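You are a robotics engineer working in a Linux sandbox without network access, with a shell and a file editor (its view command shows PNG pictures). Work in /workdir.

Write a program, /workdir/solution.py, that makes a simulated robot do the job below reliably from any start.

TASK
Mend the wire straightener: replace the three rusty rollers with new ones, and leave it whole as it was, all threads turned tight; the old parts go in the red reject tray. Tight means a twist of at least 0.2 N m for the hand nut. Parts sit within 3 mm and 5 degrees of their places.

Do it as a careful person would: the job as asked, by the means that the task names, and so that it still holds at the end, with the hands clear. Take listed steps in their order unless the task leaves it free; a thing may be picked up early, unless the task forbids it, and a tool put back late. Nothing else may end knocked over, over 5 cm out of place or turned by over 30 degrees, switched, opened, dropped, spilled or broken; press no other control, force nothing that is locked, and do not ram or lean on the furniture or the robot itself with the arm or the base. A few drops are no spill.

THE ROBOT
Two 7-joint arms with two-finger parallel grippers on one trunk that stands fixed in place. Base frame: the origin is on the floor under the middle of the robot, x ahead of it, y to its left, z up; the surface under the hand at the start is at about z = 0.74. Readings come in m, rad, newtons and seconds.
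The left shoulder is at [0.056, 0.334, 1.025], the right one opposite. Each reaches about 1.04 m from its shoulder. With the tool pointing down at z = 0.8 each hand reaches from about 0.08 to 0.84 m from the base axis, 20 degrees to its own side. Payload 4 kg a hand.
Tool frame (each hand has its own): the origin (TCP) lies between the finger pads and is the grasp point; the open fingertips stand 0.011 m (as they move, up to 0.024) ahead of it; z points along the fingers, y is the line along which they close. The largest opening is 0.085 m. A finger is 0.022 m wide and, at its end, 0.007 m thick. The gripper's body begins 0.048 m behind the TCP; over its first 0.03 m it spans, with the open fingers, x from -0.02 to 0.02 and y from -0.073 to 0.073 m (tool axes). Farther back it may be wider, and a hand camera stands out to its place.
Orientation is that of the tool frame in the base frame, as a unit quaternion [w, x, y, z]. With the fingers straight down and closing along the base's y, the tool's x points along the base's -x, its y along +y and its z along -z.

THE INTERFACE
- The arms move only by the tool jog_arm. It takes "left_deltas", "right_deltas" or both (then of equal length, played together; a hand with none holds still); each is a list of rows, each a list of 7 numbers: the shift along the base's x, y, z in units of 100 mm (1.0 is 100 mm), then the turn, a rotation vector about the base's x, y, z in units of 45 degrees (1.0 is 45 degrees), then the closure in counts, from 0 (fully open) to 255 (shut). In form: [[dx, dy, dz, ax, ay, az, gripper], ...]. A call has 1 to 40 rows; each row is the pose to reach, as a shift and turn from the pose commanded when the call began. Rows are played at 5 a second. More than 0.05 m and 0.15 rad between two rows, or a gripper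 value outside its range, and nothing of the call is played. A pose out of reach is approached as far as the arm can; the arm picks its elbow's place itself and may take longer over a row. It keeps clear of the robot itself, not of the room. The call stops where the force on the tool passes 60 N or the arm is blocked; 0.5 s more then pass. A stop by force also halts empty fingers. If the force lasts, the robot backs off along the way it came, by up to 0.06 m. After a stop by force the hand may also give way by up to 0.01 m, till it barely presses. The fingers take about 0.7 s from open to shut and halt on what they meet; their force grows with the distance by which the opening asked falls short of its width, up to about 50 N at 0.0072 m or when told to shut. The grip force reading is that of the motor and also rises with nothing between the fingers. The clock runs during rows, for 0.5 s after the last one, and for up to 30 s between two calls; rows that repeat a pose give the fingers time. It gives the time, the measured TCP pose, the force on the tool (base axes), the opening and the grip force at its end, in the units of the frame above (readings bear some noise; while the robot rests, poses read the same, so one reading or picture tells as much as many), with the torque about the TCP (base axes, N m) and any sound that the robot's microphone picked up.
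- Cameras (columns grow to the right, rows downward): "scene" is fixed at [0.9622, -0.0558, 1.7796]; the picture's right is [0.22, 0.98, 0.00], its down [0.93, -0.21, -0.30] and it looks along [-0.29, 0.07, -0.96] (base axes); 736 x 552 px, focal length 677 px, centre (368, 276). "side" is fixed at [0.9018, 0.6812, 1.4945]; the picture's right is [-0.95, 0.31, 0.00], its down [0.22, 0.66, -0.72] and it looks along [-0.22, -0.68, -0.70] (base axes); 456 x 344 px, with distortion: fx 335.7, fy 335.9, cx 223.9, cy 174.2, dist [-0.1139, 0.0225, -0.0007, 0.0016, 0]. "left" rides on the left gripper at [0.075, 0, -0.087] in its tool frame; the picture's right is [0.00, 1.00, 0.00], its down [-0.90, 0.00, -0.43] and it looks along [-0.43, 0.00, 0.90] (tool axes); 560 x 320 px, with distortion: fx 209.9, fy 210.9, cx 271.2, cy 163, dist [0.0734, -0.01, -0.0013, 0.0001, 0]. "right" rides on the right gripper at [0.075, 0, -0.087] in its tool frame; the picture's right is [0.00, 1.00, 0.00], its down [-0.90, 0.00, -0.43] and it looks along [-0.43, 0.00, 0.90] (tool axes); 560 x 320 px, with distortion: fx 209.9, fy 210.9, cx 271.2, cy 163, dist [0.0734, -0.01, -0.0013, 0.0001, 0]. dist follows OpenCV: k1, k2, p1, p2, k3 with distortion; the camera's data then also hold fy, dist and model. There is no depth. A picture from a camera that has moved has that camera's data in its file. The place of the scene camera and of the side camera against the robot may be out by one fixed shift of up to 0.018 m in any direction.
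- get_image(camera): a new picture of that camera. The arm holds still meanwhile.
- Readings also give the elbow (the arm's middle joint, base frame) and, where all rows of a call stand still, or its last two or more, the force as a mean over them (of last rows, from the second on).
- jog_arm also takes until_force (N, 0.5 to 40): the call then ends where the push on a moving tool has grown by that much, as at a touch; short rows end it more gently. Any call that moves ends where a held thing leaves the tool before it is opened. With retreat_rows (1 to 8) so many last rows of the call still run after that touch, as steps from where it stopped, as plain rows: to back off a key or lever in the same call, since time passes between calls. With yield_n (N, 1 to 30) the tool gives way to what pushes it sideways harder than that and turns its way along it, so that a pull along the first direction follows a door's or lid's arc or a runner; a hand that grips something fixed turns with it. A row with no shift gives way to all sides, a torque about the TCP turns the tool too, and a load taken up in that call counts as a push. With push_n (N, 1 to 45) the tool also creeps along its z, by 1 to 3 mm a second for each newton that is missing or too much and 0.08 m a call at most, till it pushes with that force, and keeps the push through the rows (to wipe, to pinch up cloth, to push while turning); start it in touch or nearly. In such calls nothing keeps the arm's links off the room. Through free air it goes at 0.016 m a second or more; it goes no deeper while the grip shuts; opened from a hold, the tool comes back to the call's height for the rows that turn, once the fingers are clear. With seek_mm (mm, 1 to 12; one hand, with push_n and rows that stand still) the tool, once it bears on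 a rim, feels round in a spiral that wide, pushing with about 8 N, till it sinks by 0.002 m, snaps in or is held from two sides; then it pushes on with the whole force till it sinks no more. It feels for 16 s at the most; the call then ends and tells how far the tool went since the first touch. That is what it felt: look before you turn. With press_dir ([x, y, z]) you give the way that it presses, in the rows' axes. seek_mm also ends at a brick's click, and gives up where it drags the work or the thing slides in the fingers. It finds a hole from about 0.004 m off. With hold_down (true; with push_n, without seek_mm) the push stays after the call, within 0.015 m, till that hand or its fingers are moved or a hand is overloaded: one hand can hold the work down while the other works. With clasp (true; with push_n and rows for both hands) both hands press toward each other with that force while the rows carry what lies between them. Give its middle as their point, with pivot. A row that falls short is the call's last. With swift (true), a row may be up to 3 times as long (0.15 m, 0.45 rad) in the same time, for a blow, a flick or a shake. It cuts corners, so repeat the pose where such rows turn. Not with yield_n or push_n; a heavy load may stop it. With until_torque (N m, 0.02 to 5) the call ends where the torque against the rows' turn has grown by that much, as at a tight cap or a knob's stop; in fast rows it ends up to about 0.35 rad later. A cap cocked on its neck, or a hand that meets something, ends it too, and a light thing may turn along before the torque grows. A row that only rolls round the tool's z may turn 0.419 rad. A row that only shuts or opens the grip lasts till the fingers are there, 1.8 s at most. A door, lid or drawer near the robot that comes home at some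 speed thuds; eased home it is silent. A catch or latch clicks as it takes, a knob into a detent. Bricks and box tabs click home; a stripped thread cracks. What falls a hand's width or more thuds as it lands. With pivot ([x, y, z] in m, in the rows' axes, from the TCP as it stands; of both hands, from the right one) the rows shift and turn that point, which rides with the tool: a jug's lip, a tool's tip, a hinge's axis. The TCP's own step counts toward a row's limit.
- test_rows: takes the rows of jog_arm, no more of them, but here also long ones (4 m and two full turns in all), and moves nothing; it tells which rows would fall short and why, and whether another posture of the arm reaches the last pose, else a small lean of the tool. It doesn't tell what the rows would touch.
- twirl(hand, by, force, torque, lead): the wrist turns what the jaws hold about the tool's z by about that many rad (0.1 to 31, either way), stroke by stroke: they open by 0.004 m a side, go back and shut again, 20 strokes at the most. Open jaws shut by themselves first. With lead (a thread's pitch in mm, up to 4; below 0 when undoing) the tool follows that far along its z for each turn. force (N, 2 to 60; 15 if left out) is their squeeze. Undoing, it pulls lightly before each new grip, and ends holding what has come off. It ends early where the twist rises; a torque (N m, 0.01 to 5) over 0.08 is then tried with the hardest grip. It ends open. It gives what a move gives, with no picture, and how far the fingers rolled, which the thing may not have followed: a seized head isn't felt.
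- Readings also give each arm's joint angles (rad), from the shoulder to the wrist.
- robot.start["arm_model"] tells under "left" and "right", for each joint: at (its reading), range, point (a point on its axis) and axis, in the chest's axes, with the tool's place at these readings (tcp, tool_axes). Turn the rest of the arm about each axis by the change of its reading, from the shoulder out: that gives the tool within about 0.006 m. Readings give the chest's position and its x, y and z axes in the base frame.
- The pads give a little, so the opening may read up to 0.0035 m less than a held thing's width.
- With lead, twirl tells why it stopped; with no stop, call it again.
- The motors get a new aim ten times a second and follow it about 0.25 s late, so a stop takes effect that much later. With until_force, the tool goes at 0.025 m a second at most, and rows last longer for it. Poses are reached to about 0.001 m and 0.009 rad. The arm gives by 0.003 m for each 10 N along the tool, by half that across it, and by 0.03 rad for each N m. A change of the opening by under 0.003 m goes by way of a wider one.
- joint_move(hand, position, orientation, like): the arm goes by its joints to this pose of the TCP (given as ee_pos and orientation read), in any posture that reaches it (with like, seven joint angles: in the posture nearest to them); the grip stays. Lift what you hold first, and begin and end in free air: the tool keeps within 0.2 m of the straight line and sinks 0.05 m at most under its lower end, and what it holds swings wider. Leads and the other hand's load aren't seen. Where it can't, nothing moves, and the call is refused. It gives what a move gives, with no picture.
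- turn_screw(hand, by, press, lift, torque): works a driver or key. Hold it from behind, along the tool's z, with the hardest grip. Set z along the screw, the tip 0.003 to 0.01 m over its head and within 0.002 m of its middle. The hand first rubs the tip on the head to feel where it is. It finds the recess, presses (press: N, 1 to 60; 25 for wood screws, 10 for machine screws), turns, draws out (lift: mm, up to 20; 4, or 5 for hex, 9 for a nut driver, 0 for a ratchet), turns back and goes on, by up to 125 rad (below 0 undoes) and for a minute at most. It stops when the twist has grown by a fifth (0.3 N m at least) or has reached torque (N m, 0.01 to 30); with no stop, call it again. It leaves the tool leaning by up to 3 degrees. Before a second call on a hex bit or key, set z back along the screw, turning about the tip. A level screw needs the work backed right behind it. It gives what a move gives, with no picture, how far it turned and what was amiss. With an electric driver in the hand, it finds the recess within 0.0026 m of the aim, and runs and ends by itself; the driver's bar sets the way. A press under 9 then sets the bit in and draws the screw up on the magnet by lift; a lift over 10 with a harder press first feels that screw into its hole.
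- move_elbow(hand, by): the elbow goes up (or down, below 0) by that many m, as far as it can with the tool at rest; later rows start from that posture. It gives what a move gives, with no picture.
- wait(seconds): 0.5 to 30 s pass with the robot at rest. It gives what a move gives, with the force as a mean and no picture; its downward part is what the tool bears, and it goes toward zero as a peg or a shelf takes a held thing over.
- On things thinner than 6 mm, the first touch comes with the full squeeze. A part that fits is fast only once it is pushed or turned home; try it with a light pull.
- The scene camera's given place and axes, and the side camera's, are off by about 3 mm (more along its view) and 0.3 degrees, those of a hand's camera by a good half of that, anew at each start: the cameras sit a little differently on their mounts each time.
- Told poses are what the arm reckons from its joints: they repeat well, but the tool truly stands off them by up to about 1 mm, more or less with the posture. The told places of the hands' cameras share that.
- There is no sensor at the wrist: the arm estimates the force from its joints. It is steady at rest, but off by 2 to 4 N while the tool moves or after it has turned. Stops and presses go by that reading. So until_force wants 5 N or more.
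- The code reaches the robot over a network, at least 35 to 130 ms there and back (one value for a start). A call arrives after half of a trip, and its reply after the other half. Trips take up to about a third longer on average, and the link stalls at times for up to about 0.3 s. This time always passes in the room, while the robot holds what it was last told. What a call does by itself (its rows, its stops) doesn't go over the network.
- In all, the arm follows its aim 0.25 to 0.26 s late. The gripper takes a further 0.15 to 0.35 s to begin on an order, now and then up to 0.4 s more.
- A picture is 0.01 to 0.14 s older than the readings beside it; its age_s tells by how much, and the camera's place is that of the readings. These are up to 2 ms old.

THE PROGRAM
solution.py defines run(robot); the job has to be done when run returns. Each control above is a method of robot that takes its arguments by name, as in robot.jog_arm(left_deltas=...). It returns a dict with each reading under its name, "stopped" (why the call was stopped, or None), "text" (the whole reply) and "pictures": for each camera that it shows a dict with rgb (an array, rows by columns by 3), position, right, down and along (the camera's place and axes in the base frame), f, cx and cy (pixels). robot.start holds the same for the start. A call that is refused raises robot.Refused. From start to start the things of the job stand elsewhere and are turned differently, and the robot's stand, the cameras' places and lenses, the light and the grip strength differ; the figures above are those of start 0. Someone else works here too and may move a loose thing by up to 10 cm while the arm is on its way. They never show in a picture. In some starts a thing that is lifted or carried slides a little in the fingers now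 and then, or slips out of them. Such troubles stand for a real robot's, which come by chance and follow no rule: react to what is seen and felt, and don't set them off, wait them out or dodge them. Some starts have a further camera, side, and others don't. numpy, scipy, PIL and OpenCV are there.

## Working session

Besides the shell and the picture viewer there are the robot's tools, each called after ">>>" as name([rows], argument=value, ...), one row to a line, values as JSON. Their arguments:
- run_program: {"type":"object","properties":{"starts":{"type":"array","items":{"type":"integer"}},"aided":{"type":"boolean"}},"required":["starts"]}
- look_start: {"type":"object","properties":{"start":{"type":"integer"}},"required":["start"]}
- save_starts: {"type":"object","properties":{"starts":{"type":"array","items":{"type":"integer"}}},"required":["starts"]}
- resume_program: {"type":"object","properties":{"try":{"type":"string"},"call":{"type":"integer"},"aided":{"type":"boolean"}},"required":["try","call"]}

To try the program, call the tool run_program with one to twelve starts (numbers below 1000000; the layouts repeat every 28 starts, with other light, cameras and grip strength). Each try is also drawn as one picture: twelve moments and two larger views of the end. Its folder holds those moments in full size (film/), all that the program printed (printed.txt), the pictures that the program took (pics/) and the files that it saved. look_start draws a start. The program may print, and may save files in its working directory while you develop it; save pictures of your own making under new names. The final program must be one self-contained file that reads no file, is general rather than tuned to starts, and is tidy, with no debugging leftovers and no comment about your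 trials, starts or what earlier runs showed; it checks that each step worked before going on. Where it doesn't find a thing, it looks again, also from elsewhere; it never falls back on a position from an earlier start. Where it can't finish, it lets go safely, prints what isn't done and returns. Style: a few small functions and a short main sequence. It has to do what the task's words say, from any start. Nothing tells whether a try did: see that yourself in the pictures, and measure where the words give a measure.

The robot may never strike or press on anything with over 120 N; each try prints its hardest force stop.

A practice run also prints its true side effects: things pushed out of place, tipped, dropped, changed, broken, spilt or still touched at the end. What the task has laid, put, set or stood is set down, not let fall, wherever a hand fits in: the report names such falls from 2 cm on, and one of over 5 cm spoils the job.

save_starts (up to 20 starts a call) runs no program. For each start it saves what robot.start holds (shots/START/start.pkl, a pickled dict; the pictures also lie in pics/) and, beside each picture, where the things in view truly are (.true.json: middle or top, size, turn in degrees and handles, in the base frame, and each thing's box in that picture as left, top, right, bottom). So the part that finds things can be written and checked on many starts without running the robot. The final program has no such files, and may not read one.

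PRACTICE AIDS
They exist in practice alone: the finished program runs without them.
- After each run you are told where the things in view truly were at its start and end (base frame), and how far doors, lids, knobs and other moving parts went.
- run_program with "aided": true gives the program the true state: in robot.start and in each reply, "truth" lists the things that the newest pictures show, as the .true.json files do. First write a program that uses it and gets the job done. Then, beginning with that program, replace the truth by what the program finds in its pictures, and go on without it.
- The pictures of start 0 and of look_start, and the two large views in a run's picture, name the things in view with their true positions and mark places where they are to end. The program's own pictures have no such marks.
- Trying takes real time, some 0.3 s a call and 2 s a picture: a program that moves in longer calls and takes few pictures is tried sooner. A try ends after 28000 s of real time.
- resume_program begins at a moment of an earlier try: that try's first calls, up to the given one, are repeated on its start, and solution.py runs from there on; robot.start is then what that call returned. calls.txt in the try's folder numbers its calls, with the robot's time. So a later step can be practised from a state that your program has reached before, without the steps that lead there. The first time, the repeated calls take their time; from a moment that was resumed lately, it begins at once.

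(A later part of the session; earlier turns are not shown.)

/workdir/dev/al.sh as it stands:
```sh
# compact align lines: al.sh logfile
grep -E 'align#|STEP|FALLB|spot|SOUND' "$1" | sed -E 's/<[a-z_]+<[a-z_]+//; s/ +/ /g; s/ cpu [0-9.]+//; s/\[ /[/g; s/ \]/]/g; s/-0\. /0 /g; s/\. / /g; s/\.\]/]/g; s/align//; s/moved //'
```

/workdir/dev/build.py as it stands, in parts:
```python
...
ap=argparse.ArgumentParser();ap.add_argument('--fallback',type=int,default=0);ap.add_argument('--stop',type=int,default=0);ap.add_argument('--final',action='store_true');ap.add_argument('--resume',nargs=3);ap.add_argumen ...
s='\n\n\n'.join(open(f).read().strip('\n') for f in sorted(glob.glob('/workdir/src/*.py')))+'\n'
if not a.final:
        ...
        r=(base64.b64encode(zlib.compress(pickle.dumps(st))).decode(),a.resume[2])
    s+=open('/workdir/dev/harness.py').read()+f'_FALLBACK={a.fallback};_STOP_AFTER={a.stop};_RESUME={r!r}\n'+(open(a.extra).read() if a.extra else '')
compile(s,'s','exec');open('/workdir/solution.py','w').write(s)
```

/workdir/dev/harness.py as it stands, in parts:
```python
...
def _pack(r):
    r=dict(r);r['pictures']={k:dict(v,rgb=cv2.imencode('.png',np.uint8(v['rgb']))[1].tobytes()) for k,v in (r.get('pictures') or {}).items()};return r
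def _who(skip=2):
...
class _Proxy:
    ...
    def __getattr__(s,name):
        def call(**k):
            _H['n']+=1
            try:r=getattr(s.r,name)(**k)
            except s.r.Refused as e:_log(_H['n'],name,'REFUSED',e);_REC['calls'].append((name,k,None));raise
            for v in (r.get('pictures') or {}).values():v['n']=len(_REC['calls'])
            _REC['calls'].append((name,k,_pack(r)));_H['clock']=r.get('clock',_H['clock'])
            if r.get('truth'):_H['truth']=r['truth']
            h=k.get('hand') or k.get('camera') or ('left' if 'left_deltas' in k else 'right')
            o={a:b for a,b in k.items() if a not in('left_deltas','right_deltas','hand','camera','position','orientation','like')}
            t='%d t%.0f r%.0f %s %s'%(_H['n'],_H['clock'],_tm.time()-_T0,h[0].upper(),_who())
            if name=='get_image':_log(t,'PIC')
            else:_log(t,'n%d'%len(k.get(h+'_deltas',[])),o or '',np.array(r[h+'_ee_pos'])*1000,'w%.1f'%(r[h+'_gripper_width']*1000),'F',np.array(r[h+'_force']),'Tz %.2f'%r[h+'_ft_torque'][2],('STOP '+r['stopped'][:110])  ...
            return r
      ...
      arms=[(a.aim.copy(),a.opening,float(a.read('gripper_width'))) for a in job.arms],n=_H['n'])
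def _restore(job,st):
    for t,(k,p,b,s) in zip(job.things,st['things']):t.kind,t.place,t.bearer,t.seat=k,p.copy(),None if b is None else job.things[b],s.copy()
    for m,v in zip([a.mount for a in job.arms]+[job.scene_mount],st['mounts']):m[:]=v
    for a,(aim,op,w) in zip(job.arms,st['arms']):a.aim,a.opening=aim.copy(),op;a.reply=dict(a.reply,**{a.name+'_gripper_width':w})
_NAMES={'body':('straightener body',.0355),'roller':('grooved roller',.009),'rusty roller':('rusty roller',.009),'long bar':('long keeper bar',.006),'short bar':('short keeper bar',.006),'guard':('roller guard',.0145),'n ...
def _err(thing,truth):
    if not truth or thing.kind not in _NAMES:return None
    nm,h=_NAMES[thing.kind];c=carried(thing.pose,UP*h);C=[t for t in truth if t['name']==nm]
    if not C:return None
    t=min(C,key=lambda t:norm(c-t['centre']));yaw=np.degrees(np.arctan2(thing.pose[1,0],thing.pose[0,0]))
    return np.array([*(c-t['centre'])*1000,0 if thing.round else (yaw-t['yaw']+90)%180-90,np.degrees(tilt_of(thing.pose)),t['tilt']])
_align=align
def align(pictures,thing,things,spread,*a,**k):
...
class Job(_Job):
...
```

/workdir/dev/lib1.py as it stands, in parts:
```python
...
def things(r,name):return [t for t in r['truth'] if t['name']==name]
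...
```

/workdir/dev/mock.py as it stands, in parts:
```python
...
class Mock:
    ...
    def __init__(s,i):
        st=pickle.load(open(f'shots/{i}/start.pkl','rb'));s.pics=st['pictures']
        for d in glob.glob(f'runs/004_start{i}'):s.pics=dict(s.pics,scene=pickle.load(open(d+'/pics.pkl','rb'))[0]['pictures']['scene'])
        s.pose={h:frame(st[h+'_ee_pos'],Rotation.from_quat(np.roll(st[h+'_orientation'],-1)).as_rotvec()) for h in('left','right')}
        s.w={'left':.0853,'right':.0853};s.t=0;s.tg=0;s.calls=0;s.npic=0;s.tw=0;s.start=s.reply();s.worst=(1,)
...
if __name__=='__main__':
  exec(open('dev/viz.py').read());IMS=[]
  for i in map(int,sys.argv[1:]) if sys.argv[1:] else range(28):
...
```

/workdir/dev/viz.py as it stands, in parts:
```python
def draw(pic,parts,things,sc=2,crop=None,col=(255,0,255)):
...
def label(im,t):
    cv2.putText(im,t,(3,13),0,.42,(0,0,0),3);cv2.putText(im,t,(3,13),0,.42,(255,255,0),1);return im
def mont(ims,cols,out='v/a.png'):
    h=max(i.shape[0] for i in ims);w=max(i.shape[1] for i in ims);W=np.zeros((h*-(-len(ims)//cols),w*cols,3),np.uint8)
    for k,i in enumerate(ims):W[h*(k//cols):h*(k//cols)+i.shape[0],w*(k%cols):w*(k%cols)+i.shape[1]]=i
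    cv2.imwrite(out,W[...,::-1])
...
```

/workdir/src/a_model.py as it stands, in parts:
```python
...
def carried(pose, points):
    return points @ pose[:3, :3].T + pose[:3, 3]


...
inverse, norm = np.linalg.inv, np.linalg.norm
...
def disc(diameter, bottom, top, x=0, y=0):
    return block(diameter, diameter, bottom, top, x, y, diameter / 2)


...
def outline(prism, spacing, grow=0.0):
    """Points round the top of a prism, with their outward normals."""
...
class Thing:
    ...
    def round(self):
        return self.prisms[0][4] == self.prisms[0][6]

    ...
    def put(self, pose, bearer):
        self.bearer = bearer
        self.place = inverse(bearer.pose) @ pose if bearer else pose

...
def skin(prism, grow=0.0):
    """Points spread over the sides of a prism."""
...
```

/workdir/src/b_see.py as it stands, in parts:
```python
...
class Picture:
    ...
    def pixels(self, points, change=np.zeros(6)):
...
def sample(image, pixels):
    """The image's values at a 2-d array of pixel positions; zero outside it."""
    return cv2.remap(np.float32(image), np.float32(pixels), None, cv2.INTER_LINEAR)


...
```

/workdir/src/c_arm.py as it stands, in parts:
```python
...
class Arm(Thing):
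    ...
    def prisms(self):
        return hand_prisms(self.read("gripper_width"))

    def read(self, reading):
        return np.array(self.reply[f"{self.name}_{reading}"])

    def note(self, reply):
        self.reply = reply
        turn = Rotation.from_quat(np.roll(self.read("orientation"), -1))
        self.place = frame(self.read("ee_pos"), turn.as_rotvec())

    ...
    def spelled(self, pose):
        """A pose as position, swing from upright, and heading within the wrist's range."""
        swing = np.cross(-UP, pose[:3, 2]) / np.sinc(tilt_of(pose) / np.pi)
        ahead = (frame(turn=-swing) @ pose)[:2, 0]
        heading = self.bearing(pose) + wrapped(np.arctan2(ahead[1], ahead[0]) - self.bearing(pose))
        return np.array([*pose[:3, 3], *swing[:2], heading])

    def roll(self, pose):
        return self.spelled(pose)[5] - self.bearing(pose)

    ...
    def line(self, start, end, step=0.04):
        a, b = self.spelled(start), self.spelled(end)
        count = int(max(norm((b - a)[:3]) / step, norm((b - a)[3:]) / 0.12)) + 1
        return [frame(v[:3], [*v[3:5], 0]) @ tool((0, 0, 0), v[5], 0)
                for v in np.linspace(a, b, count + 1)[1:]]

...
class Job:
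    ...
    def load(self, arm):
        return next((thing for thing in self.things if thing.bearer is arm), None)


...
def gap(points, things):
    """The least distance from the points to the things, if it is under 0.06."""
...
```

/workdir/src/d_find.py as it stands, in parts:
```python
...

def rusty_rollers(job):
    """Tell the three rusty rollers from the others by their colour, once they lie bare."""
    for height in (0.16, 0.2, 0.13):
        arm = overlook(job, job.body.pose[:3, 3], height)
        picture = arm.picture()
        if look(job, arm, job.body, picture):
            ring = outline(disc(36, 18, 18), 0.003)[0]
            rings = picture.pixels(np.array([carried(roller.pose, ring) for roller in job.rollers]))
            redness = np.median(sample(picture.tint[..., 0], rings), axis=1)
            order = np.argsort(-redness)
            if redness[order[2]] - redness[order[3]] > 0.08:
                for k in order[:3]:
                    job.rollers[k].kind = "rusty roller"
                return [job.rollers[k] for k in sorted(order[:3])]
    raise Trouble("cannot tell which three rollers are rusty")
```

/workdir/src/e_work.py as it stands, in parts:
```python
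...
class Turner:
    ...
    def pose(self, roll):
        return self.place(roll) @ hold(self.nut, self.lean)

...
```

View /workdir/runs/008_start8/film.png

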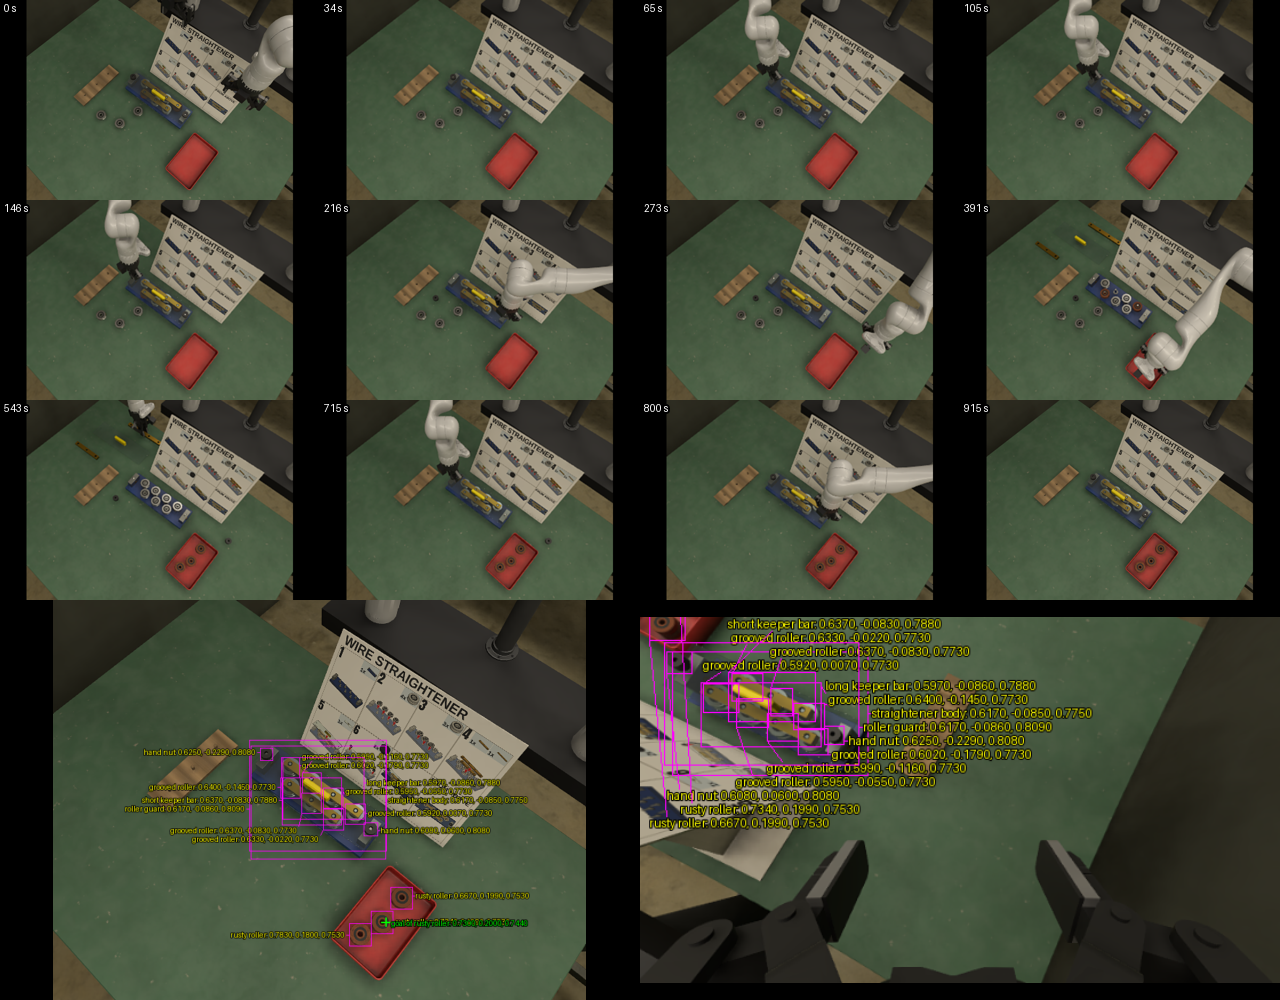

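```bash
cd /workdir; cat > dev/calls.sh <<'EOF'
# calls.sh log from to
awk -v a=$2 -v b=$3 '$1+0>=a && $1+0<=b' "$1" | sed -E 's/ r[0-9]+ / /; s/(<[a-z_]+)<[a-z_]+/\1/; s/ +/ /g; s/\[ /[/g; s/ \]/]/g; s/\. / /g; s/\.\]/]/g'
EOF
bash dev/calls.sh runs/008_start8/log.txt 190 207;  bash dev/calls.sh runs/008_start8/log.txt 274 286; bash dev/calls.sh runs/008_start8/log.txt 298 352 | cut -c1-110
```

```text
190 t451 L travel<travel n13 [549.3 500.6 1099.9] w55.5 F [1.2 -1.1 0.8] Tz 0.11 
191 t455 R travel<reach_for n14 [718.8 -115.9 819] w85.2 F [-0.3 -0.2 0.7] Tz 0.17 
192 t455 R look<reach_for PIC
193 t457 R travel<take n2 [718.1 -117.3 798] w55.2 F [1.4 -0.1 -0.3] Tz 0.40 
194 t459 R rise<take n8 {'until_force': 15} [718.1 -117.7 762.6] w55.2 F [-1.9 -0.2 0.1] Tz 0.05 
195 t460 R settle<take n1 [718.1 -117.5 762.7] w55.2 F [-1.6 -0.1 -0.5] Tz 0.04 
196 t461 R settle<take n1 [718.1 -117.5 762.9] w55.2 F [-1.5 -0.2 -0.2] Tz 0.03 
197 t463 R grip<take n1 [718.1 -117.6 764.1] w44.1 F [-0.8 0.2 2.1] Tz -0.09 
198 t464 R rise<take n6 [717.7 -117.8 818] w44.1 F [-0.8 0.6 -1.6] Tz -0.17 
199 t466 R travel<carry_over n5 [597.8 -117.2 844.6] w44.1 F [-0.9 0.4 -1.3] Tz -0.01 
200 t466 R slide_on<refit PIC
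201 t468 R settle<slide_on n2 [599.5 -116.2 822.8] w44.1 F [-2 -0.3 -1.4] Tz -0.10 
202 t468 R settle<slide_on n1 [600 -115.6 824.3] w44.1 F [-1.6 -0.8 -0.5] Tz -0.08 
203 t472 R rise<lower n13 {'until_force': 8} [598.3 -116.8 788.3] w44.1 F [-5.5 -1.9 0.7] Tz 0.00 
204 t474 R grip<let_go n1 [598.3 -116.8 788.2] w55.2 F [-0.3 1.2 -0.7] Tz 0.08 
205 t475 R rise<let_go n4 [599.6 -115.5 842.6] w55.2 F [-0.1 2.1 -1.5] Tz 0.07 
206 t477 R grip<sits_right n1 [598.9 -115.9 842.5] w85.2 F [-0.6 1.6 -1.4] Tz 0.14 
207 t477 R sits_right<refit PIC
274 t593 R look<reach_for PIC
275 t595 R travel<take n2 [499.6 -446.7 808.8] w34.5 F [1.3 0.3 -0.6] Tz 0.18 
276 t597 R rise<take n8 {'until_force': 15} [500 -446.3 773.6] w34.5 F [-0.4 0.5 1.4] Tz -0.08 
277 t598 R settle<take n1 [500.1 -446.6 774] w34.5 F [-0.7 0.4 1.1] Tz -0.12 
278 t599 R settle<take n1 [500.2 -446.8 774.3] w34.5 F [-1.1 -0.2 0.7] Tz -0.06 
279 t600 R grip<take n1 [500.4 -446.7 774.2] w14.1 F [-0.5 0.9 1.5] Tz -0.14 
280 t602 R rise<take n6 [499.8 -447.2 829.3] w14.1 F [-1.6 0 -2.4] Tz 0.11 
281 t606 R travel<carry_over n13 [617 -83.2 882.2] w14.1 F [-1.1 -0.8 -2.4] Tz -0.31 
282 t606 R slide_on<refit PIC
283 t608 R settle<slide_on n2 [616.3 -84.2 849] w14.1 F [-0.8 -0.1 -0.6] Tz 0.07 
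284 t608 R settle<slide_on n1 [616.9 -85.3 848.2] w14.1 F [-1.2 -1 -1.4] Tz -0.25 
285 t611 R rise<lower n8 {'until_force': 8} [616.8 -85.1 829] w14.1 F [-0.9 -0.3 4.2] Tz 0.04 
286 t612 R grip<let_go n1 [616.7 -85.1 829.1] w35.1 F [-0.1 0 -0.6] Tz 0.05 
298 t630 R travel<screw_on n5 [625.2 -228.4 881.8] w24.9 F [-0.1 -1.4 -0.9] Tz -0.14 
299 t630 R slide_on<screw_on PIC
300 t631 R settle<slide_on n3 [625.2 -228.5 840.4] w24.9 F [-0.2 -0.6 0.4] Tz 0.01 
301 t632 R settle<slide_on n1 [625.1 -228.9 840.5] w24.9 F [-0.5 -1.3 0] Tz -0.15 
302 t634 R rise<lower n4 {'until_force': 8} [625.1 -229.6 833.2] w25.2 F [-3.2 -1.5 6.3] Tz 0.10 
303 t635 R grip<screw_on n1 [625.1 -229.6 833.2] w36.9 F [-0.3 0.7 0.4] Tz 0.11 
304 t636 R screw_on<put_together<<module> n1 [625.3 -228.3 832.6] w36.9 F [0.6 0.7 -0.4] Tz 0.17 
305 t637 R grip<turn n1 [624.7 -229.2 832.9] w24.9 F [-0.9 -1.9 -1] Tz 0.16 
306 t640 R turn<screw_on n7 [625.3 -228.9 832.4] w24.9 F [1.8 -4.5 1.7] Tz -0.02 
307 t641 R grip<turn n1 [624.8 -228.2 832.7] w37.5 F [1.6 0 0.8] Tz -0.08 
308 t646 R turn<screw_on n14 [625.2 -228.3 832.2] w37.5 F [0.5 -0.2 1.9] Tz -0.12 
309 t647 R grip<turn n1 [624.6 -229.1 832.3] w25.5 F [-0.2 -2.6 1.3] Tz -0.37 
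310 t652 R turn<screw_on n14 [624.6 -229.5 831.1] w24.9 F [0.3 -3.4 0.4] Tz 0.07 
311 t654 R grip<turn n1 [624.7 -229.4 831.2] w37.5 F [2.1 1.1 0.6] Tz -0.23 
312 t660 R turn<screw_on n14 [625.1 -227.6 831.7] w37.2 F [1.6 0.2 4] Tz -0.20 
313 t661 R grip<turn n1 [624 -229.1 830.9] w26.1 F [0.7 -2.3 3.2] Tz -0.04 
314 t666 R turn<screw_on n14 [624.1 -229.6 830.1] w24.9 F [-2.2 -3.9 2.6] Tz 0.02 
315 t668 R grip<turn n1 [624.2 -229.4 830.3] w37.5 F [1.1 0.8 2] Tz 0.08 
316 t674 R turn<screw_on n14 [624.8 -227.8 829.6] w37.5 F [2.5 -0.8 1.7] Tz -0.08 
317 t675 R grip<turn n1 [624.3 -229.3 830] w25.5 F [1.9 -3.4 2.2] Tz -0.19 
318 t680 R turn<screw_on n14 [624.9 -229.2 828.9] w24.9 F [2.7 -3.9 2.8] Tz -0.13 
319 t682 R grip<turn n1 [624.9 -229 828.9] w37.2 F [1.5 1.5 2.3] Tz -0.09 
320 t687 R turn<screw_on n14 [624.9 -227.3 829.7] w37.2 F [1.4 0.4 2.4] Tz -0.17 
321 t688 R grip<turn n1 [624.8 -229.2 829.1] w25.5 F [0.6 -1 3.5] Tz -0.11 
322 t694 R turn<screw_on n14 [625 -229.1 827.9] w24.9 F [2.4 -2.6 0.9] Tz -0.09 
323 t695 R grip<turn n1 [624.3 -227.3 828.2] w37.5 F [1.8 0.1 1.8] Tz -0.06 
324 t700 R turn<screw_on n14 [624.7 -227.3 827.9] w37.5 F [2.8 -0.8 1.2] Tz 0.02 
325 t702 R grip<turn n1 [624.4 -229.3 827.6] w25.5 F [1 -3.6 2.8] Tz -0.08 
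326 t707 R turn<screw_on n14 [625 -229.1 826.6] w24.9 F [-0.1 -4 2.5] Tz -0.13 
327 t709 R grip<turn n1 [625.1 -229 826.7] w37.2 F [0.5 -0.5 2.7] Tz -0.06 
328 t714 R turn<screw_on n14 [624.6 -228.2 826.8] w37.2 F [2 0.2 2.6] Tz -0.09 
329 t716 R grip<turn n1 [624.4 -229.3 826.8] w25.5 F [1.5 -1.9 2.7] Tz -0.11 
330 t721 R turn<screw_on n14 [624.7 -229.4 825.6] w24.9 F [0 -3.6 2.7] Tz -0.12 
331 t723 R grip<turn n1 [624.8 -229.2 825.8] w37.5 F [1.5 0.3 2.8] Tz -0.11 
332 t728 R turn<screw_on n14 [624.7 -228.9 826] w37.2 F [0.9 1.6 3.1] Tz -0.07 
333 t729 R grip<turn n1 [624.4 -229.2 825.6] w25.5 F [0 -1.1 3.1] Tz -0.27 
334 t734 R turn<screw_on n14 [625.7 -228.7 825.3] w25.5 F [3.6 -3.3 0.6] Tz 0.25 
335 t736 R grip<turn n1 [624.2 -227.5 825.5] w36.9 F [0.7 0.2 1.3] Tz -0.17 
336 t737 R turn<tighten n4 [624.6 -227.9 825.9] w36.9 F [-0.3 1.2 -1.1] Tz 0.14 
337 t738 R turn<twists n1 [624.5 -227.9 825.8] w36.9 F [0 1.1 -0.5] Tz 0.13 
338 t739 R turn<twists n1 [624.4 -228.1 825.4] w36.9 F [0.2 0.1 -0.3] Tz -0.11 
339 t740 R turn<twists n1 [624.6 -228.3 825.5] w36.9 F [0 0.8 -0.7] Tz -0.03 
340 t740 R turn<twists n1 [623.9 -227.4 825.4] w36.9 F [0.5 0.5 0.4] Tz -0.10 
341 t741 R turn<twists n1 [624.7 -227.9 825.5] w36.9 F [0.9 0.1 0.7] Tz -0.02 
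342 t742 R grip<turn n1 [625.2 -227.9 825.5] w26.1 F [3.9 -0.1 0.8] Tz -0.01 
343 t743 R turn<twists n1 [625.1 -227.8 825.2] w25.5 F [1.7 -0.2 1] Tz 0.07 
344 t744 R turn<twists n1 [625.2 -228 825.1] w25.2 F [2.6 1.3 0.8] Tz 0.32 
345 t745 R turn<twists n1 [625.2 -227.9 825] w24.9 F [2.9 -1.1 0.4] Tz 0.25 
346 t746 R turn<twists n1 [625.3 -227.9 825] w24.9 F [4.8 0.1 -0.5] Tz 0.39 
347 t746 R turn<twists n1 [625.4 -227.9 824.9] w24.9 F [4.5 0 -0.7] Tz 0.34 
348 t747 R turn<twists n1 [625.5 -227.9 824.9] w25.2 F [3.7 1 0.5] Tz 0.39 
349 t749 R grip<let_go n1 [625.4 -228 824.9] w36.9 F [0.6 0.9 0.4] Tz -0.15 
350 t751 R rise<let_go n4 [624.5 -227.8 880.2] w36.9 F [-0.4 -0.3 1.5] Tz -0.06 
351 t752 R grip<sits_right n1 [624.4 -228 880.5] w85.2 F [-0.4 -0.4 1.5] Tz 0.00 
352 t752 R sits_right<screw_on PIC
```

```bash
cd /workdir; cat > dev/rec.py <<'EOF'
# offline access to recorded runs: R=Rec('008_start8'); job,pics,thing=R.al(k)
import pickle,glob,time,json,sys,re
for f in sorted(glob.glob('src/*.py'))+['dev/viz.py']:exec(compile(open(f).read(),f,'exec'))
_h=open('dev/harness.py').read();exec(_h[_h.index('def _restore'):_h.index('_align=align')])
np.set_printoptions(precision=2,suppress=True,linewidth=200)
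def unpack(v):return dict(v,rgb=cv2.imdecode(np.frombuffer(v['rgb'],np.uint8),1))
class Rec:
    def __init__(s,name):
        s.name=name;s.d=pickle.load(open(f'runs/{name}/rec.pkl','rb'));s.start=s.d['start'];s.A=s.d['al'];s.calls=s.d['calls']
    def job(s,st):
        j=Job(s);_restore(j,st);j.bare=s.d['states'][list(s.d['states'])[-1]]['bare'];return j
    def pic(s,j,n):
        (cam,v),=s.calls[n][2]['pictures'].items()
        return Picture(unpack(v),{'left':j.arms[0].mount,'right':j.arms[1].mount,'scene':j.scene_mount}[cam])
    def al(s,k):
        a=s.A[k];j=s.job(a['st']);s.truth=s.calls[a['pics'][-1]][2].get('truth');return j,[s.pic(j,n) for n in a['pics']],j.things[a['thing']]
    def kind(s,k):return s.A[k]['st']['things'][s.A[k]['thing']][0]
def recs(pat):return [Rec(d.split('/')[1]) for d in sorted(glob.glob(f'runs/{pat}/rec.pkl'))]
EOF
cat > t.py <<'EOF'
exec(open('dev/rec.py').read())
R=Rec('008_start8');ims=[]
for k in (56,57,27,32):
    j,p,t=R.al(k);t.put(R.A[k]['pose'],t.bearer);ims.append(label(draw(p[0],[t],j.things,sc=1.5),str(k)))
mont(ims,2)
EOF
python3 t.py
```

```text
(no output)
```

View /workdir/v/a.png

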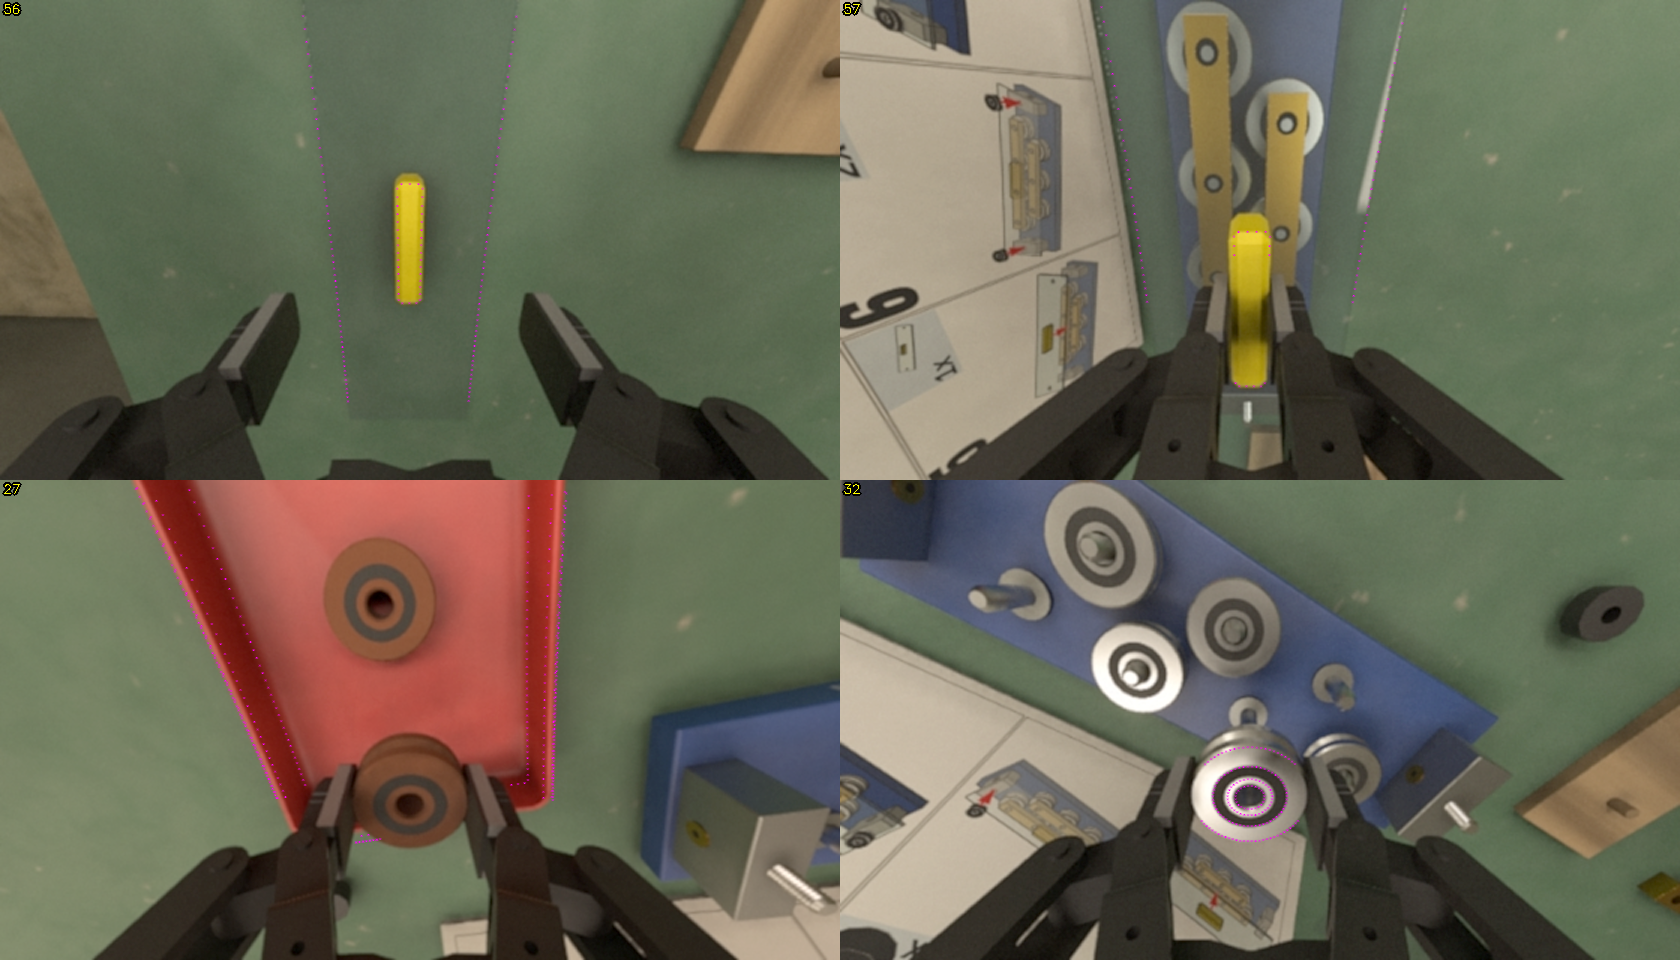

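```bash
cd /workdir; grep -c seek runs/008_*/log.txt; grep -h "STOP\|SOUND\|REFUSED" runs/008_*/log.txt | sed -E 's/.* [LR] ([a-z_<]+) .*(STOP|SOUND)/\1 \2/' | sed -E 's/[0-9.]+/N/g' | sort | uniq -c; grep -B1 FALLB runs/008_start27/log.txt; cat > t.py <<'EOF'
exec(open('dev/rec.py').read())
R=Rec('008_start8')
for a,b in ((329,351),(392,414)):
  o=[]
  for n in range(a,b):
    nm,k,r=R.calls[n]
    if nm!='jog_arm':continue
    h='left' if 'left_deltas' in k else 'right'
    t=min([t for t in r['truth'] if t['name']=='hand nut'],key=lambda t:norm(np.array(t['centre'])-r[h+'_ee_pos']))
    M=Rotation.from_quat(np.roll(r[h+'_orientation'],-1)).as_matrix()
    o.append('%d:w%.0f h%.0f n%.0f T%.2f'%(n+1,r[h+'_gripper_width']*1000,np.degrees(np.arctan2(M[1,0],M[0,0])),t['yaw'],r[h+'_ft_torque'][2]))
  print(' | '.join(o))
print(R.calls[347][2]['text'][:900])
R=Rec('008_start9')
for k,a in enumerate(R.A):
    if 'rusty_rollers' in a['who']:
        j,p,t=R.al(k);t.put(a['pose'],None);p=p[0]
        ring=outline(disc(36,18,18),.003)[0];rings=p.pixels(np.array([carried(r.pose,ring) for r in j.rollers]))
        print(k,a['q'],np.median(sample(p.tint[...,0],rings),axis=1));im=draw(p,[t],j.things,sc=1.2)
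mont([im],1)
EOF
python3 t.py
```

```text
runs/008_start1/log.txt:0
runs/008_start27/log.txt:0
runs/008_start8/log.txt:1
runs/008_start9/log.txt:0
     15 rise<lower<set_down STOP stopped in row N (left hand): the force on the tool changed by as much as was asked; the commanded pose now l
     11 rise<lower<set_down STOP stopped in row N (right hand): the force on the tool changed by as much as was asked; the commanded pose now 
      1 rise<lower<slide_on STOP stopped in row N (left hand): the force on the tool changed by as much as was asked; the commanded pose now li
      2 rise<lower<slide_on STOP stopped in row N (right hand): the force on the tool changed by as much as was asked; the commanded pose now 
      1 rise<take<refit STOP stopped in row N (right hand): the held thing left the tool; the commanded pose is now the measured one
    align#16 set_down<lay_aside<take_apart guard q0.50 moved [-1.7 -0.  -0.1] [-0.2 -0.8  0.1] err [-0.4  3.7  0.6  0.4  0.9  0. ] cpu 0.1
    FALLBACK
330:w25 h-150 n98 T-0.12 | 331:w38 h-151 n97 T-0.11 | 332:w37 h171 n97 T-0.07 | 333:w26 h171 n97 T-0.27 | 334:w26 h-150 n-33 T0.25 | 335:w37 h-150 n-33 T-0.17 | 336:w37 h-75 n-33 T0.14 | 337:w37 h-79 n-33 T0.13 | 338:w37 h-82 n-33 T-0.11 | 339:w37 h-86 n-33 T-0.03 | 340:w37 h-89 n-33 T-0.10 | 341:w37 h-93 n-33 T-0.02 | 342:w26 h-93 n-33 T-0.01 | 343:w26 h-96 n-33 T0.07 | 344:w25 h-99 n-33 T0.32 | 345:w25 h-102 n-35 T0.25 | 346:w25 h-106 n-38 T0.39 | 347:w25 h-109 n-41 T0.34 | 348:w25 h-112 n-44 T0.39 | 349:w37 h-112 n-44 T-0.15 | 350:w37 h-113 n-44 T-0.06 | 351:w85 h-113 n-44 T0.00
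393:w37 h135 n62 T0.20 | 394:w25 h135 n65 T0.09 | 395:w25 h174 n107 T0.22 | 396:w37 h174 n107 T0.26 | 397:w37 h135 n107 T0.11 | 398:w26 h135 n109 T0.25 | 399:w26 h175 n-24 T0.35 | 400:w37 h174 n-24 T0.12 | 401:w37 h-112 n-24 T0.07 | 402:w36 h-115 n-24 T0.16 | 403:w37 h-119 n-24 T0.14 | 404:w37 h-122 n-24 T0.03 | 405:w37 h-125 n-24 T0.07 | 406:w37 h-129 n-24 T0.07 | 407:w26 h-129 n-24 T0.08 | 408:w25 h-133 n-24 T-0.04 | 409:w25 h-135 n-24 T0.29 | 410:w25 h-139 n-26 T0.42 | 411:w25 h-142 n-28 T0.57 | 412:w25 h-145 n-30 T0.75 | 413:w37 h-146 n-31 T0.33 | 414:w37 h-146 n-31 T0.19
clock: 747.2
left_ee_pos: [0.5499, 0.4999, 1.0997]
left_orientation: [0.072, 0.926, -0.237, 0.284]
left_force: [1.3, -0.9, -0.3]
left_ft_torque: [0.41, 0.13, 0.05]
left_gripper_width: 0.0555
left_gripper_force: 0.1
left_joint angles: [-0.801, 0.29, -0.209, 1.522, -0.527, 1.108, 1.295]
left_elbow: [0.1389, 0.419, 1.428]
right_ee_pos: [0.6255, -0.2279, 0.8249]
right_orientation: [0.003, -0.556, 0.831, 0.0]
right_force: [3.7, 1.0, 0.5]
right_ft_torque: [-0.4, -0.49, 0.39]
right_gripper_width: 0.0252
right_gripper_force: 42.9
right_joint angles: [0.367, 0.846, 0.363, 1.335, -0.323, 1.011, -1.909]
right_elbow: [0.358, -0.2219, 1.302]
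right joints allow a turn about the tool's z of: [1.571, -5.934]
chest position: [0.0, 0.0001, 1.0248]
chest axes: [[1.0, 0.0, -0.0002], [0.0, 1.0, 0.0], [0.0002, 0.0, 1.0]]
21 0.8115502043055015 [0.26 0.74 0.26 0.23 0.73 0.26 0.25]
22 0.8320344151526592 [0.25 0.73 0.25 0.24 0.72 0.25 0.25]
23 0.7711556853462055 [0.26 0.74 0.25 0.22 0.72 0.25 0.26]
```

View /workdir/v/a.png

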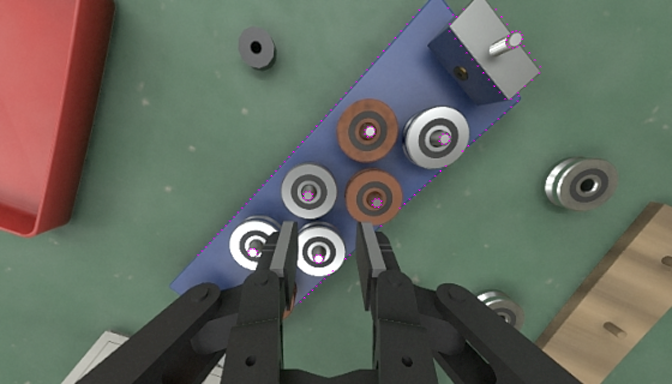

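```bash
cd /workdir; grep -l "left the tool" runs/008*/log.txt; bash dev/calls.sh runs/008_start1/log.txt 257 270 | cut -c1-170; bash dev/al.sh runs/008_start1/log.txt | tail -n 26 | cut -c1-150; grep -B3 -A2 seek runs/008_start8/log.txt | cut -c1-200; grep -h -B3 -A4 "left the tool" runs/008*/log.txt | cut -c1-200; bash dev/calls.sh runs/008_start27/log.txt 155 170 | cut -c1-170
```

```text
runs/008_start1/log.txt
257 t549 R grip<sits_right n1 [565.2 26.8 841.6] w85.1 F [0.3 1.1 -0.7] Tz -0.04 
258 t549 R sits_right<refit PIC
259 t554 R travel<reach_for n14 [822.9 -411.2 820.3] w85.1 F [-0.3 0.7 1.1] Tz -0.06 
260 t554 R look<reach_for PIC
261 t556 R travel<take n2 [820.4 -413.1 799.3] w55.3 F [1.7 -0.1 1] Tz 0.12 
262 t558 R rise<take n8 {'until_force': 15} [820.8 -413.5 764.2] w55.3 F [-2.1 0.6 -0.5] Tz 0.09 
263 t559 R settle<take n1 [820.6 -413.4 764.1] w55.3 F [-1.4 0.4 -0.6] Tz 0.04 
264 t560 R settle<take n1 [820.7 -413.5 764.2] w55.3 F [-1.8 0.3 -0.7] Tz 0.06 
265 t562 R grip<take n1 [821.4 -413.4 764.4] w43.0 F [-0.6 1 0.6] Tz -0.06 
266 t563 R rise<take n6 [820.9 -413.3 819.1] w43.0 F [-0.9 0 -3.9] Tz -0.19 
 #25 look body q0.68 [0.5 0.1 -1.1] [0 -0.1 -0.3] err [-1 0.9 -0.6 0.2 0.1 0]
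 #26 set_down rusty roller q0.63 [0.5 0.8 0.2] [-0.1 -1.1 0] err [0 0.5 -0.5 0 0.7 0]
 #27 look tray q0.59 [0.5 -0.3 -3.9] [0.3 -0.2 -0.3] err None
== STEP reject rusty roller 10 call 182
 #28 look body q0.71 [-0.1 -0.7 -0.4] [0.1 -0.3 0.2] err [-0.3 1.1 0.1 0.4 0.3 0]
 #29 set_down rusty roller q0.66 [0.7 0.9 -0.1] [-0.2 -0.4 -0] err [-0.3 0.9 -1.1 0 0.4 0]
 #30 look tray q0.40 [-8.7 1.8 0.1] [0 0.1 0.7] err None
== STEP refit roller 18 call 196
 #31 look roller q0.83 [-1.6 2.6 -1.5] [-0.1 0 0] err [-1.4 0.1 -1.5 0 0.1 0]
 #32 slide_on roller q0.69 [0.3 -0.2 1.8] [0 0.3 -0] err [-0.6 -1.3 0.7 0 0.6 0]
 #33 look body q0.66 [-1.7 1.3 0.2] [0 0.1 0.3] err [-0.7 -0.8 0.7 0.7 0.2 0]
 #34 look body q0.69 [0 -0.2 0.2] [-0.1 0.2 -0.1] err [-0.7 -0.7 0.7 0.6 0.2 0]
 #35 sits_right roller q0.82 [-0.3 0.3 -1.3] [0.2 0.5 0] err [-0.1 -0.7 -1.1 0 0.7 0]
== STEP refit roller 19 call 214
 #36 look_from_two_sides board q0.78 [-2.5 -1.4 0.6] [0 0 0] err None
 #37 look_from_two_sides roller q0.75 [0.9 -4 5.4] [-8.9 -1.6 -0] err [0.2 -0.5 0.3 0 9.1 15]
 #38 set_down roller q0.67 [-0.6 -0.1 -0.1] [0 5.2 0] err [0.1 -0.4 -0.1 0 5.3 6]
 #39 look roller q0.82 [-1.1 0.5 -1.5] [0 0 0] err [-1 -0.3 -1.5 0 0 0]
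 spot roller True [681.6 -419 740] err [1.6 1 0 0 0 0]
 #40 look roller q0.82 [-2.2 2 -1.6] [0 0 0] err [-1.1 -0.2 -1.6 0 0 0]
 #41 slide_on roller q0.67 [-0.3 0 0.7] [0 -0.8 0] err [-2.2 0.1 -1.1 0 1.2 0]
 #42 look body q0.70 [0.2 -0.2 -0.6] [0.1 0.1 -0.1] err [-0.4 -0.4 -0.1 0.5 0.1 0]
 #43 look body q0.71 [-0.2 -0.1 -0.4] [0.1 0.2 0.1] err [-0.3 -0.5 0.1 0.6 0.2 0]
 #44 sits_right roller q0.81 [0.9 0.8 -1.9] [0.2 0.3 0] err [-1.2 0.2 -2.5 0 0.6 0]
== STEP refit roller 20 call 258
 #45 look roller q0.81 [-2.9 -0.5 -1.5] [0 0 0] err [-0.9 -0.9 -1.5 0 0 0]
364 t774 r1778 L settle<slide_on<screw_on n3  [607.2  60.  841.3] w24.9 F [ 1.6 -0.6 -0.1] Tz -0.04 
365 t774 r1779 L settle<slide_on<screw_on n1  [607.1  60.  842.4] w24.9 F [ 2.3 -0.5 -1.4] Tz -0.24 
366 t776 r1783 L rise<lower<slide_on n4 {'until_force': 8} [607.5  60.4 836.4] w24.9 F [-1.1  0.5  2.7] Tz 0.37 STOP stopped in row 4 (left hand): the force on the tool changed by as much as was asked
367 t793 r1846 L slide_on<screw_on<put_together n2 {'push_n': 8, 'seek_mm': 3, 'press_dir': [0, 0, -1]} [606.8  61.  832.9] w24.9 F [ 0.3 -0.5  8.5] Tz 0.17 
368 t796 r1851 L grip<screw_on<put_together n1  [606.9  61.  833. ] w36.9 F [-1.3 -0.6  0.1] Tz 0.24 
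369 t796 r1852 L screw_on<put_together<<module> n1  [604.3  60.9 828. ] w36.9 F [ 0.2 -1.   0.9] Tz 0.07 
235 t515 r1188 R settle<take<refit n1  [ 679.1 -419.   762.4] w55.3 F [1.2 0.  0.2] Tz 0.07 
236 t516 r1189 R settle<take<refit n1  [ 678.9 -420.1  762.4] w55.3 F [1.7 0.5 0. ] Tz 0.03 
237 t518 r1192 R grip<take<refit n1  [ 679.4 -419.6  762.8] w43.7 F [ 1.2 -0.6  0. ] Tz 0.00 
238 t520 r1195 R rise<take<refit n6  [ 678.9 -419.3  816.2] w0.0 F [1.9 0.8 1.3] Tz 0.07 STOP stopped in row 6 (right hand): the held thing left the tool; the commanded pose is now the measured one
239 t521 r1196 R grip<check_grip<take n1  [ 678.8 -419.3  816.2] w55.3 F [2.  0.7 1.2] Tz 0.09 
240 t524 r1199 R travel<go_home<find n10  [ 550.1 -499.3 1099.7] w55.3 F [ 0.9  1.2 -0.9] Tz -0.09 
241 t524 r1200 S scene_picture<find<swap_rollers PIC
    spot roller True [ 681.6 -419.   740. ] err [1.6 1.  0.  0.  0.  0. ]
155 t371 R travel<take n2 [615.6 143.9 823.8] w55.3 F [1.4 0.3 -0.7] Tz -0.12 
156 t373 R rise<take n8 {'until_force': 15} [616.1 144.5 791.9] w54.9 F [-1.2 -2.5 5] Tz 0.16 
157 t374 R settle<take n1 [616.1 144.5 791.9] w54.9 F [-1.2 -2.4 4.9] Tz 0.16 
158 t374 R settle<take n1 [616.2 144.6 791.5] w54.9 F [-2.2 -2.9 6.5] Tz 0.19 
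159 t376 R grip<take n1 [615 143.8 785.1] w43.9 F [1.5 1.9 1.3] Tz 0.25 
160 t378 R rise<take n6 [615.3 143 841.2] w43.9 F [-1.8 -3 -3.4] Tz 0.26 
```

```bash
cd /workdir; cat > t.py <<'EOF'
exec(open('dev/rec.py').read())
R=Rec('008_start8')
for n in range(365,372):
    nm,k,r=R.calls[n]
    print(n+1,np.array(k['left_deltas'][-1])*[100,100,100,45,45,45,1],np.array(r['left_ee_pos'])*1000,r['left_orientation'],r['left_force'],[l for l in r['text'].split('\n') if not re.match('left|right|chest|clock|truth',l)])
R=Rec('008_start27')
k=len(R.A)-1;j,p,t=R.al(k);t.put(R.A[k]['pose'],None);print(_err(t,R.truth))
part=j.things[6]
for n in range(154,160):
    nm,k,r=R.calls[n];a=j.arms[1];a.note(r)
    P=carried(a.pose,np.vstack([skin(q) for q in a.prisms[6:]]))
    print(n+1,carried(inverse(part.pose),a.pose[:3,3])*1000,np.degrees(a.spelled(inverse(part.pose)@a.pose)[3:]),[round(gap(P,[x])*1000,1) for x in j.rollers+[j.body]])
EOF
python3 t.py
```

```text
366 [  0.   0. -11.  -0.   0.   0. 255.] [607.5  60.4 836.4] [0.002, 0.975, -0.222, 0.001] [-1.1, 0.5, 2.7] ["stopped in row 4 (left hand): the force on the tool changed by as much as was asked; the commanded pose now lies on the row's line, as far along as the tool got"]
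367 [  0.   0.   0.   0.   0.   0. 255.] [606.8  61.  832.9] [-0.001, 0.973, -0.232, 0.005] [0.3, -0.5, 8.5] ['the left tool went since the first touch: [-0.0001, 0.0, -0.0004]']
368 [  0.     0.     0.     0.     0.     0.   144.39] [606.9  61.  833. ] [0.0, 0.973, -0.233, 0.004] [-1.3, -0.6, 0.1] []
369 [ -0.06  -1.46   1.11   0.02   0.58   0.5  144.39] [604.3  60.9 828. ] [0.003, 0.975, -0.223, 0.002] [0.2, -1.0, 0.9] []
370 [  0.     0.     0.     0.     0.    -0.   186.24] [604.4  62.  827.9] [-0.001, 0.975, -0.223, -0.003] [0.5, 2.1, 0.7] []
371 [   0.      0.     -0.56   -0.     -0.   -160.43  186.24] [607.8  59.9 828.8] [0.006, 0.052, 0.999, 0.001] [5.1, -3.2, -0.3] []
372 [  0.     0.     0.     0.     0.     0.   144.39] [607.8  59.8 828.8] [0.006, 0.053, 0.999, 0.001] [-2.4, -1.8, -0.1] []
[-0.68 -0.64  0.13  0.24  0.25  0.  ]
155 [62.05 -2.39 60.24] [11.17  0.34 90.08] [np.float64(21.9), np.float64(21.6), np.float64(21.5), 60.0, np.float64(22.5), np.float64(22.2), np.float64(48.5), np.float64(26.3)]
156 [61.42 -1.87 28.34] [11.38  0.1  90.08] [np.float64(3.3), np.float64(4.8), np.float64(3.8), np.float64(53.4), np.float64(7.1), np.float64(7.2), np.float64(31.2), np.float64(12.5)]
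157 [61.42 -1.87 28.34] [11.38  0.1  90.08] [np.float64(3.3), np.float64(4.8), np.float64(3.8), np.float64(53.4), np.float64(7.1), np.float64(7.2), np.float64(31.2), np.float64(12.5)]
158 [61.34 -1.75 27.94] [11.38  0.1  90.08] [np.float64(2.9), np.float64(4.8), np.float64(3.5), np.float64(53.3), np.float64(7.2), np.float64(7.3), np.float64(30.9), np.float64(12.1)]
159 [61.91 -3.08 21.54] [11.16  0.24 90.19] [np.float64(6.0), np.float64(-0.2), np.float64(6.2), np.float64(53.6), np.float64(4.3), np.float64(4.5), np.float64(27.4), np.float64(3.7)]
160 [62.96 -2.79 77.64] [11.15  0.13 90.19] [np.float64(38.3), np.float64(35.9), np.float64(37.6), 60.0, np.float64(37.0), np.float64(36.9), 60.0, np.float64(31.5)]
```

```bash
cd /workdir; cat > t.py <<'EOF'
exec(open('dev/rec.py').read())
ims=[]
for R in recs('008_*'):
  for s,st in R.d['states'].items():
    if s=='end':continue
    j=R.job(st)
    for n in range(s,min(s+8,len(R.calls))):
      nm,k,r=R.calls[n]
      if k.get('until_force')==15:
        a=j.arms['right_deltas' in k];a.note(R.calls[n-1][2]);z0=a.pose[2,3];a.note(r)
        part=min(j.rollers,key=lambda t:norm((t.pose-a.pose)[:3,3]))
        if part.kind!='rusty roller' or norm((part.pose-a.pose)[:2,3])>.01:continue
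        P=carried(a.pose,np.vstack([skin(q) for q in a.prisms[6:]]))
        print(R.name,n+1,j.rollers.index(part),carried(inverse(part.pose),a.pose[:3,3])*1000,np.degrees(a.spelled(inverse(part.pose)@a.pose)[3:]),'dz %.1f'%((a.pose[2,3]-z0)*1000),a.read('force'),a.read('gripper_width'),np.array([gap(P,[x])*1000 for x in j.rollers+[j.body]]).round(1))
R=Rec('008_start8');j,p,t=R.al(56);p=p[0];a=j.arms[1]
im=np.uint8(255*(cv2.resize(np.uint8(p.data['rgb']),None,fx=5,fy=5,interpolation=cv2.INTER_CUBIC)/255.)**.5)
for q in a.prisms[6:8]+a.prisms[9:11]:
    x,y,b,tp,hx,hy,_=q;C=np.array([[x+i*hx,y+k*hy,z] for i in(-1,1) for k in(-1,1) for z in(b,tp)]);U=np.int32((p.pixels(carried(a.pose,C))+.5)*5)
    for i in range(8):
        for m in(1,2,4):
            if not i&m:cv2.line(im,tuple(U[i]),tuple(U[i|m]),(255,0,255) if hy<.004 else (0,255,255),1,cv2.LINE_AA)
mont([im[900:1600,500:2250]],1)
EOF
python3 t.py
```

```text
008_start1 158 1 [ 0.69 -0.98 31.57] [  0.04   0.05 -89.95] dz -30.1 [-1.9 -0.8  6.8] 0.0556 [ 5.9  5.1  4.5 54.2  6.   6.1 37.9 17.7]
008_start1 172 3 [ 0.2  -0.09 23.34] [   0.05   -0.3  -150.39] dz -35.3 [-0.3 -0.3  1.3] 0.0553 [60.  60.  21.1  5.5 60.  60.  14.8  9.3]
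008_start1 186 4 [ 1.52 -1.21 26.47] [   4.23   10.69 -199.68] dz -34.4 [-0.7 -1.   0.8] 0.0553 [ 7.8 60.  38.8 60.   5.1 25.  60.   7.4]
008_start27 156 1 [ 1.05 -2.05 27.79] [11.42 -0.23 90.  ] dz -31.9 [-1.2 -2.5  5. ] 0.0549 [ 3.6  4.3  2.7 52.1  7.   7.  30.2 11.9]
008_start8 151 1 [ 0.26  0.37 30.26] [  0.54   0.01 -89.78] dz -32.2 [ 1.4 -0.2  4.8] 0.0552 [ 5.7  5.4  5.2 53.9  7.4  7.6 37.2 16.2]
008_start8 165 3 [-0.42  0.38 22.41] [   0.42   -0.31 -140.27] dz -35.6 [-0.6  1.3  2.5] 0.0552 [60.  60.  14.9  5.  60.  60.  19.6  5.8]
008_start8 179 4 [-0.75  4.34 26.79] [-19.36  -3.25 -80.09] dz -35.4 [-1.  -0.8  2.4] 0.0552 [ 9.6 60.  28.1 60.   5.6  4.4 54.8 10.2]
```

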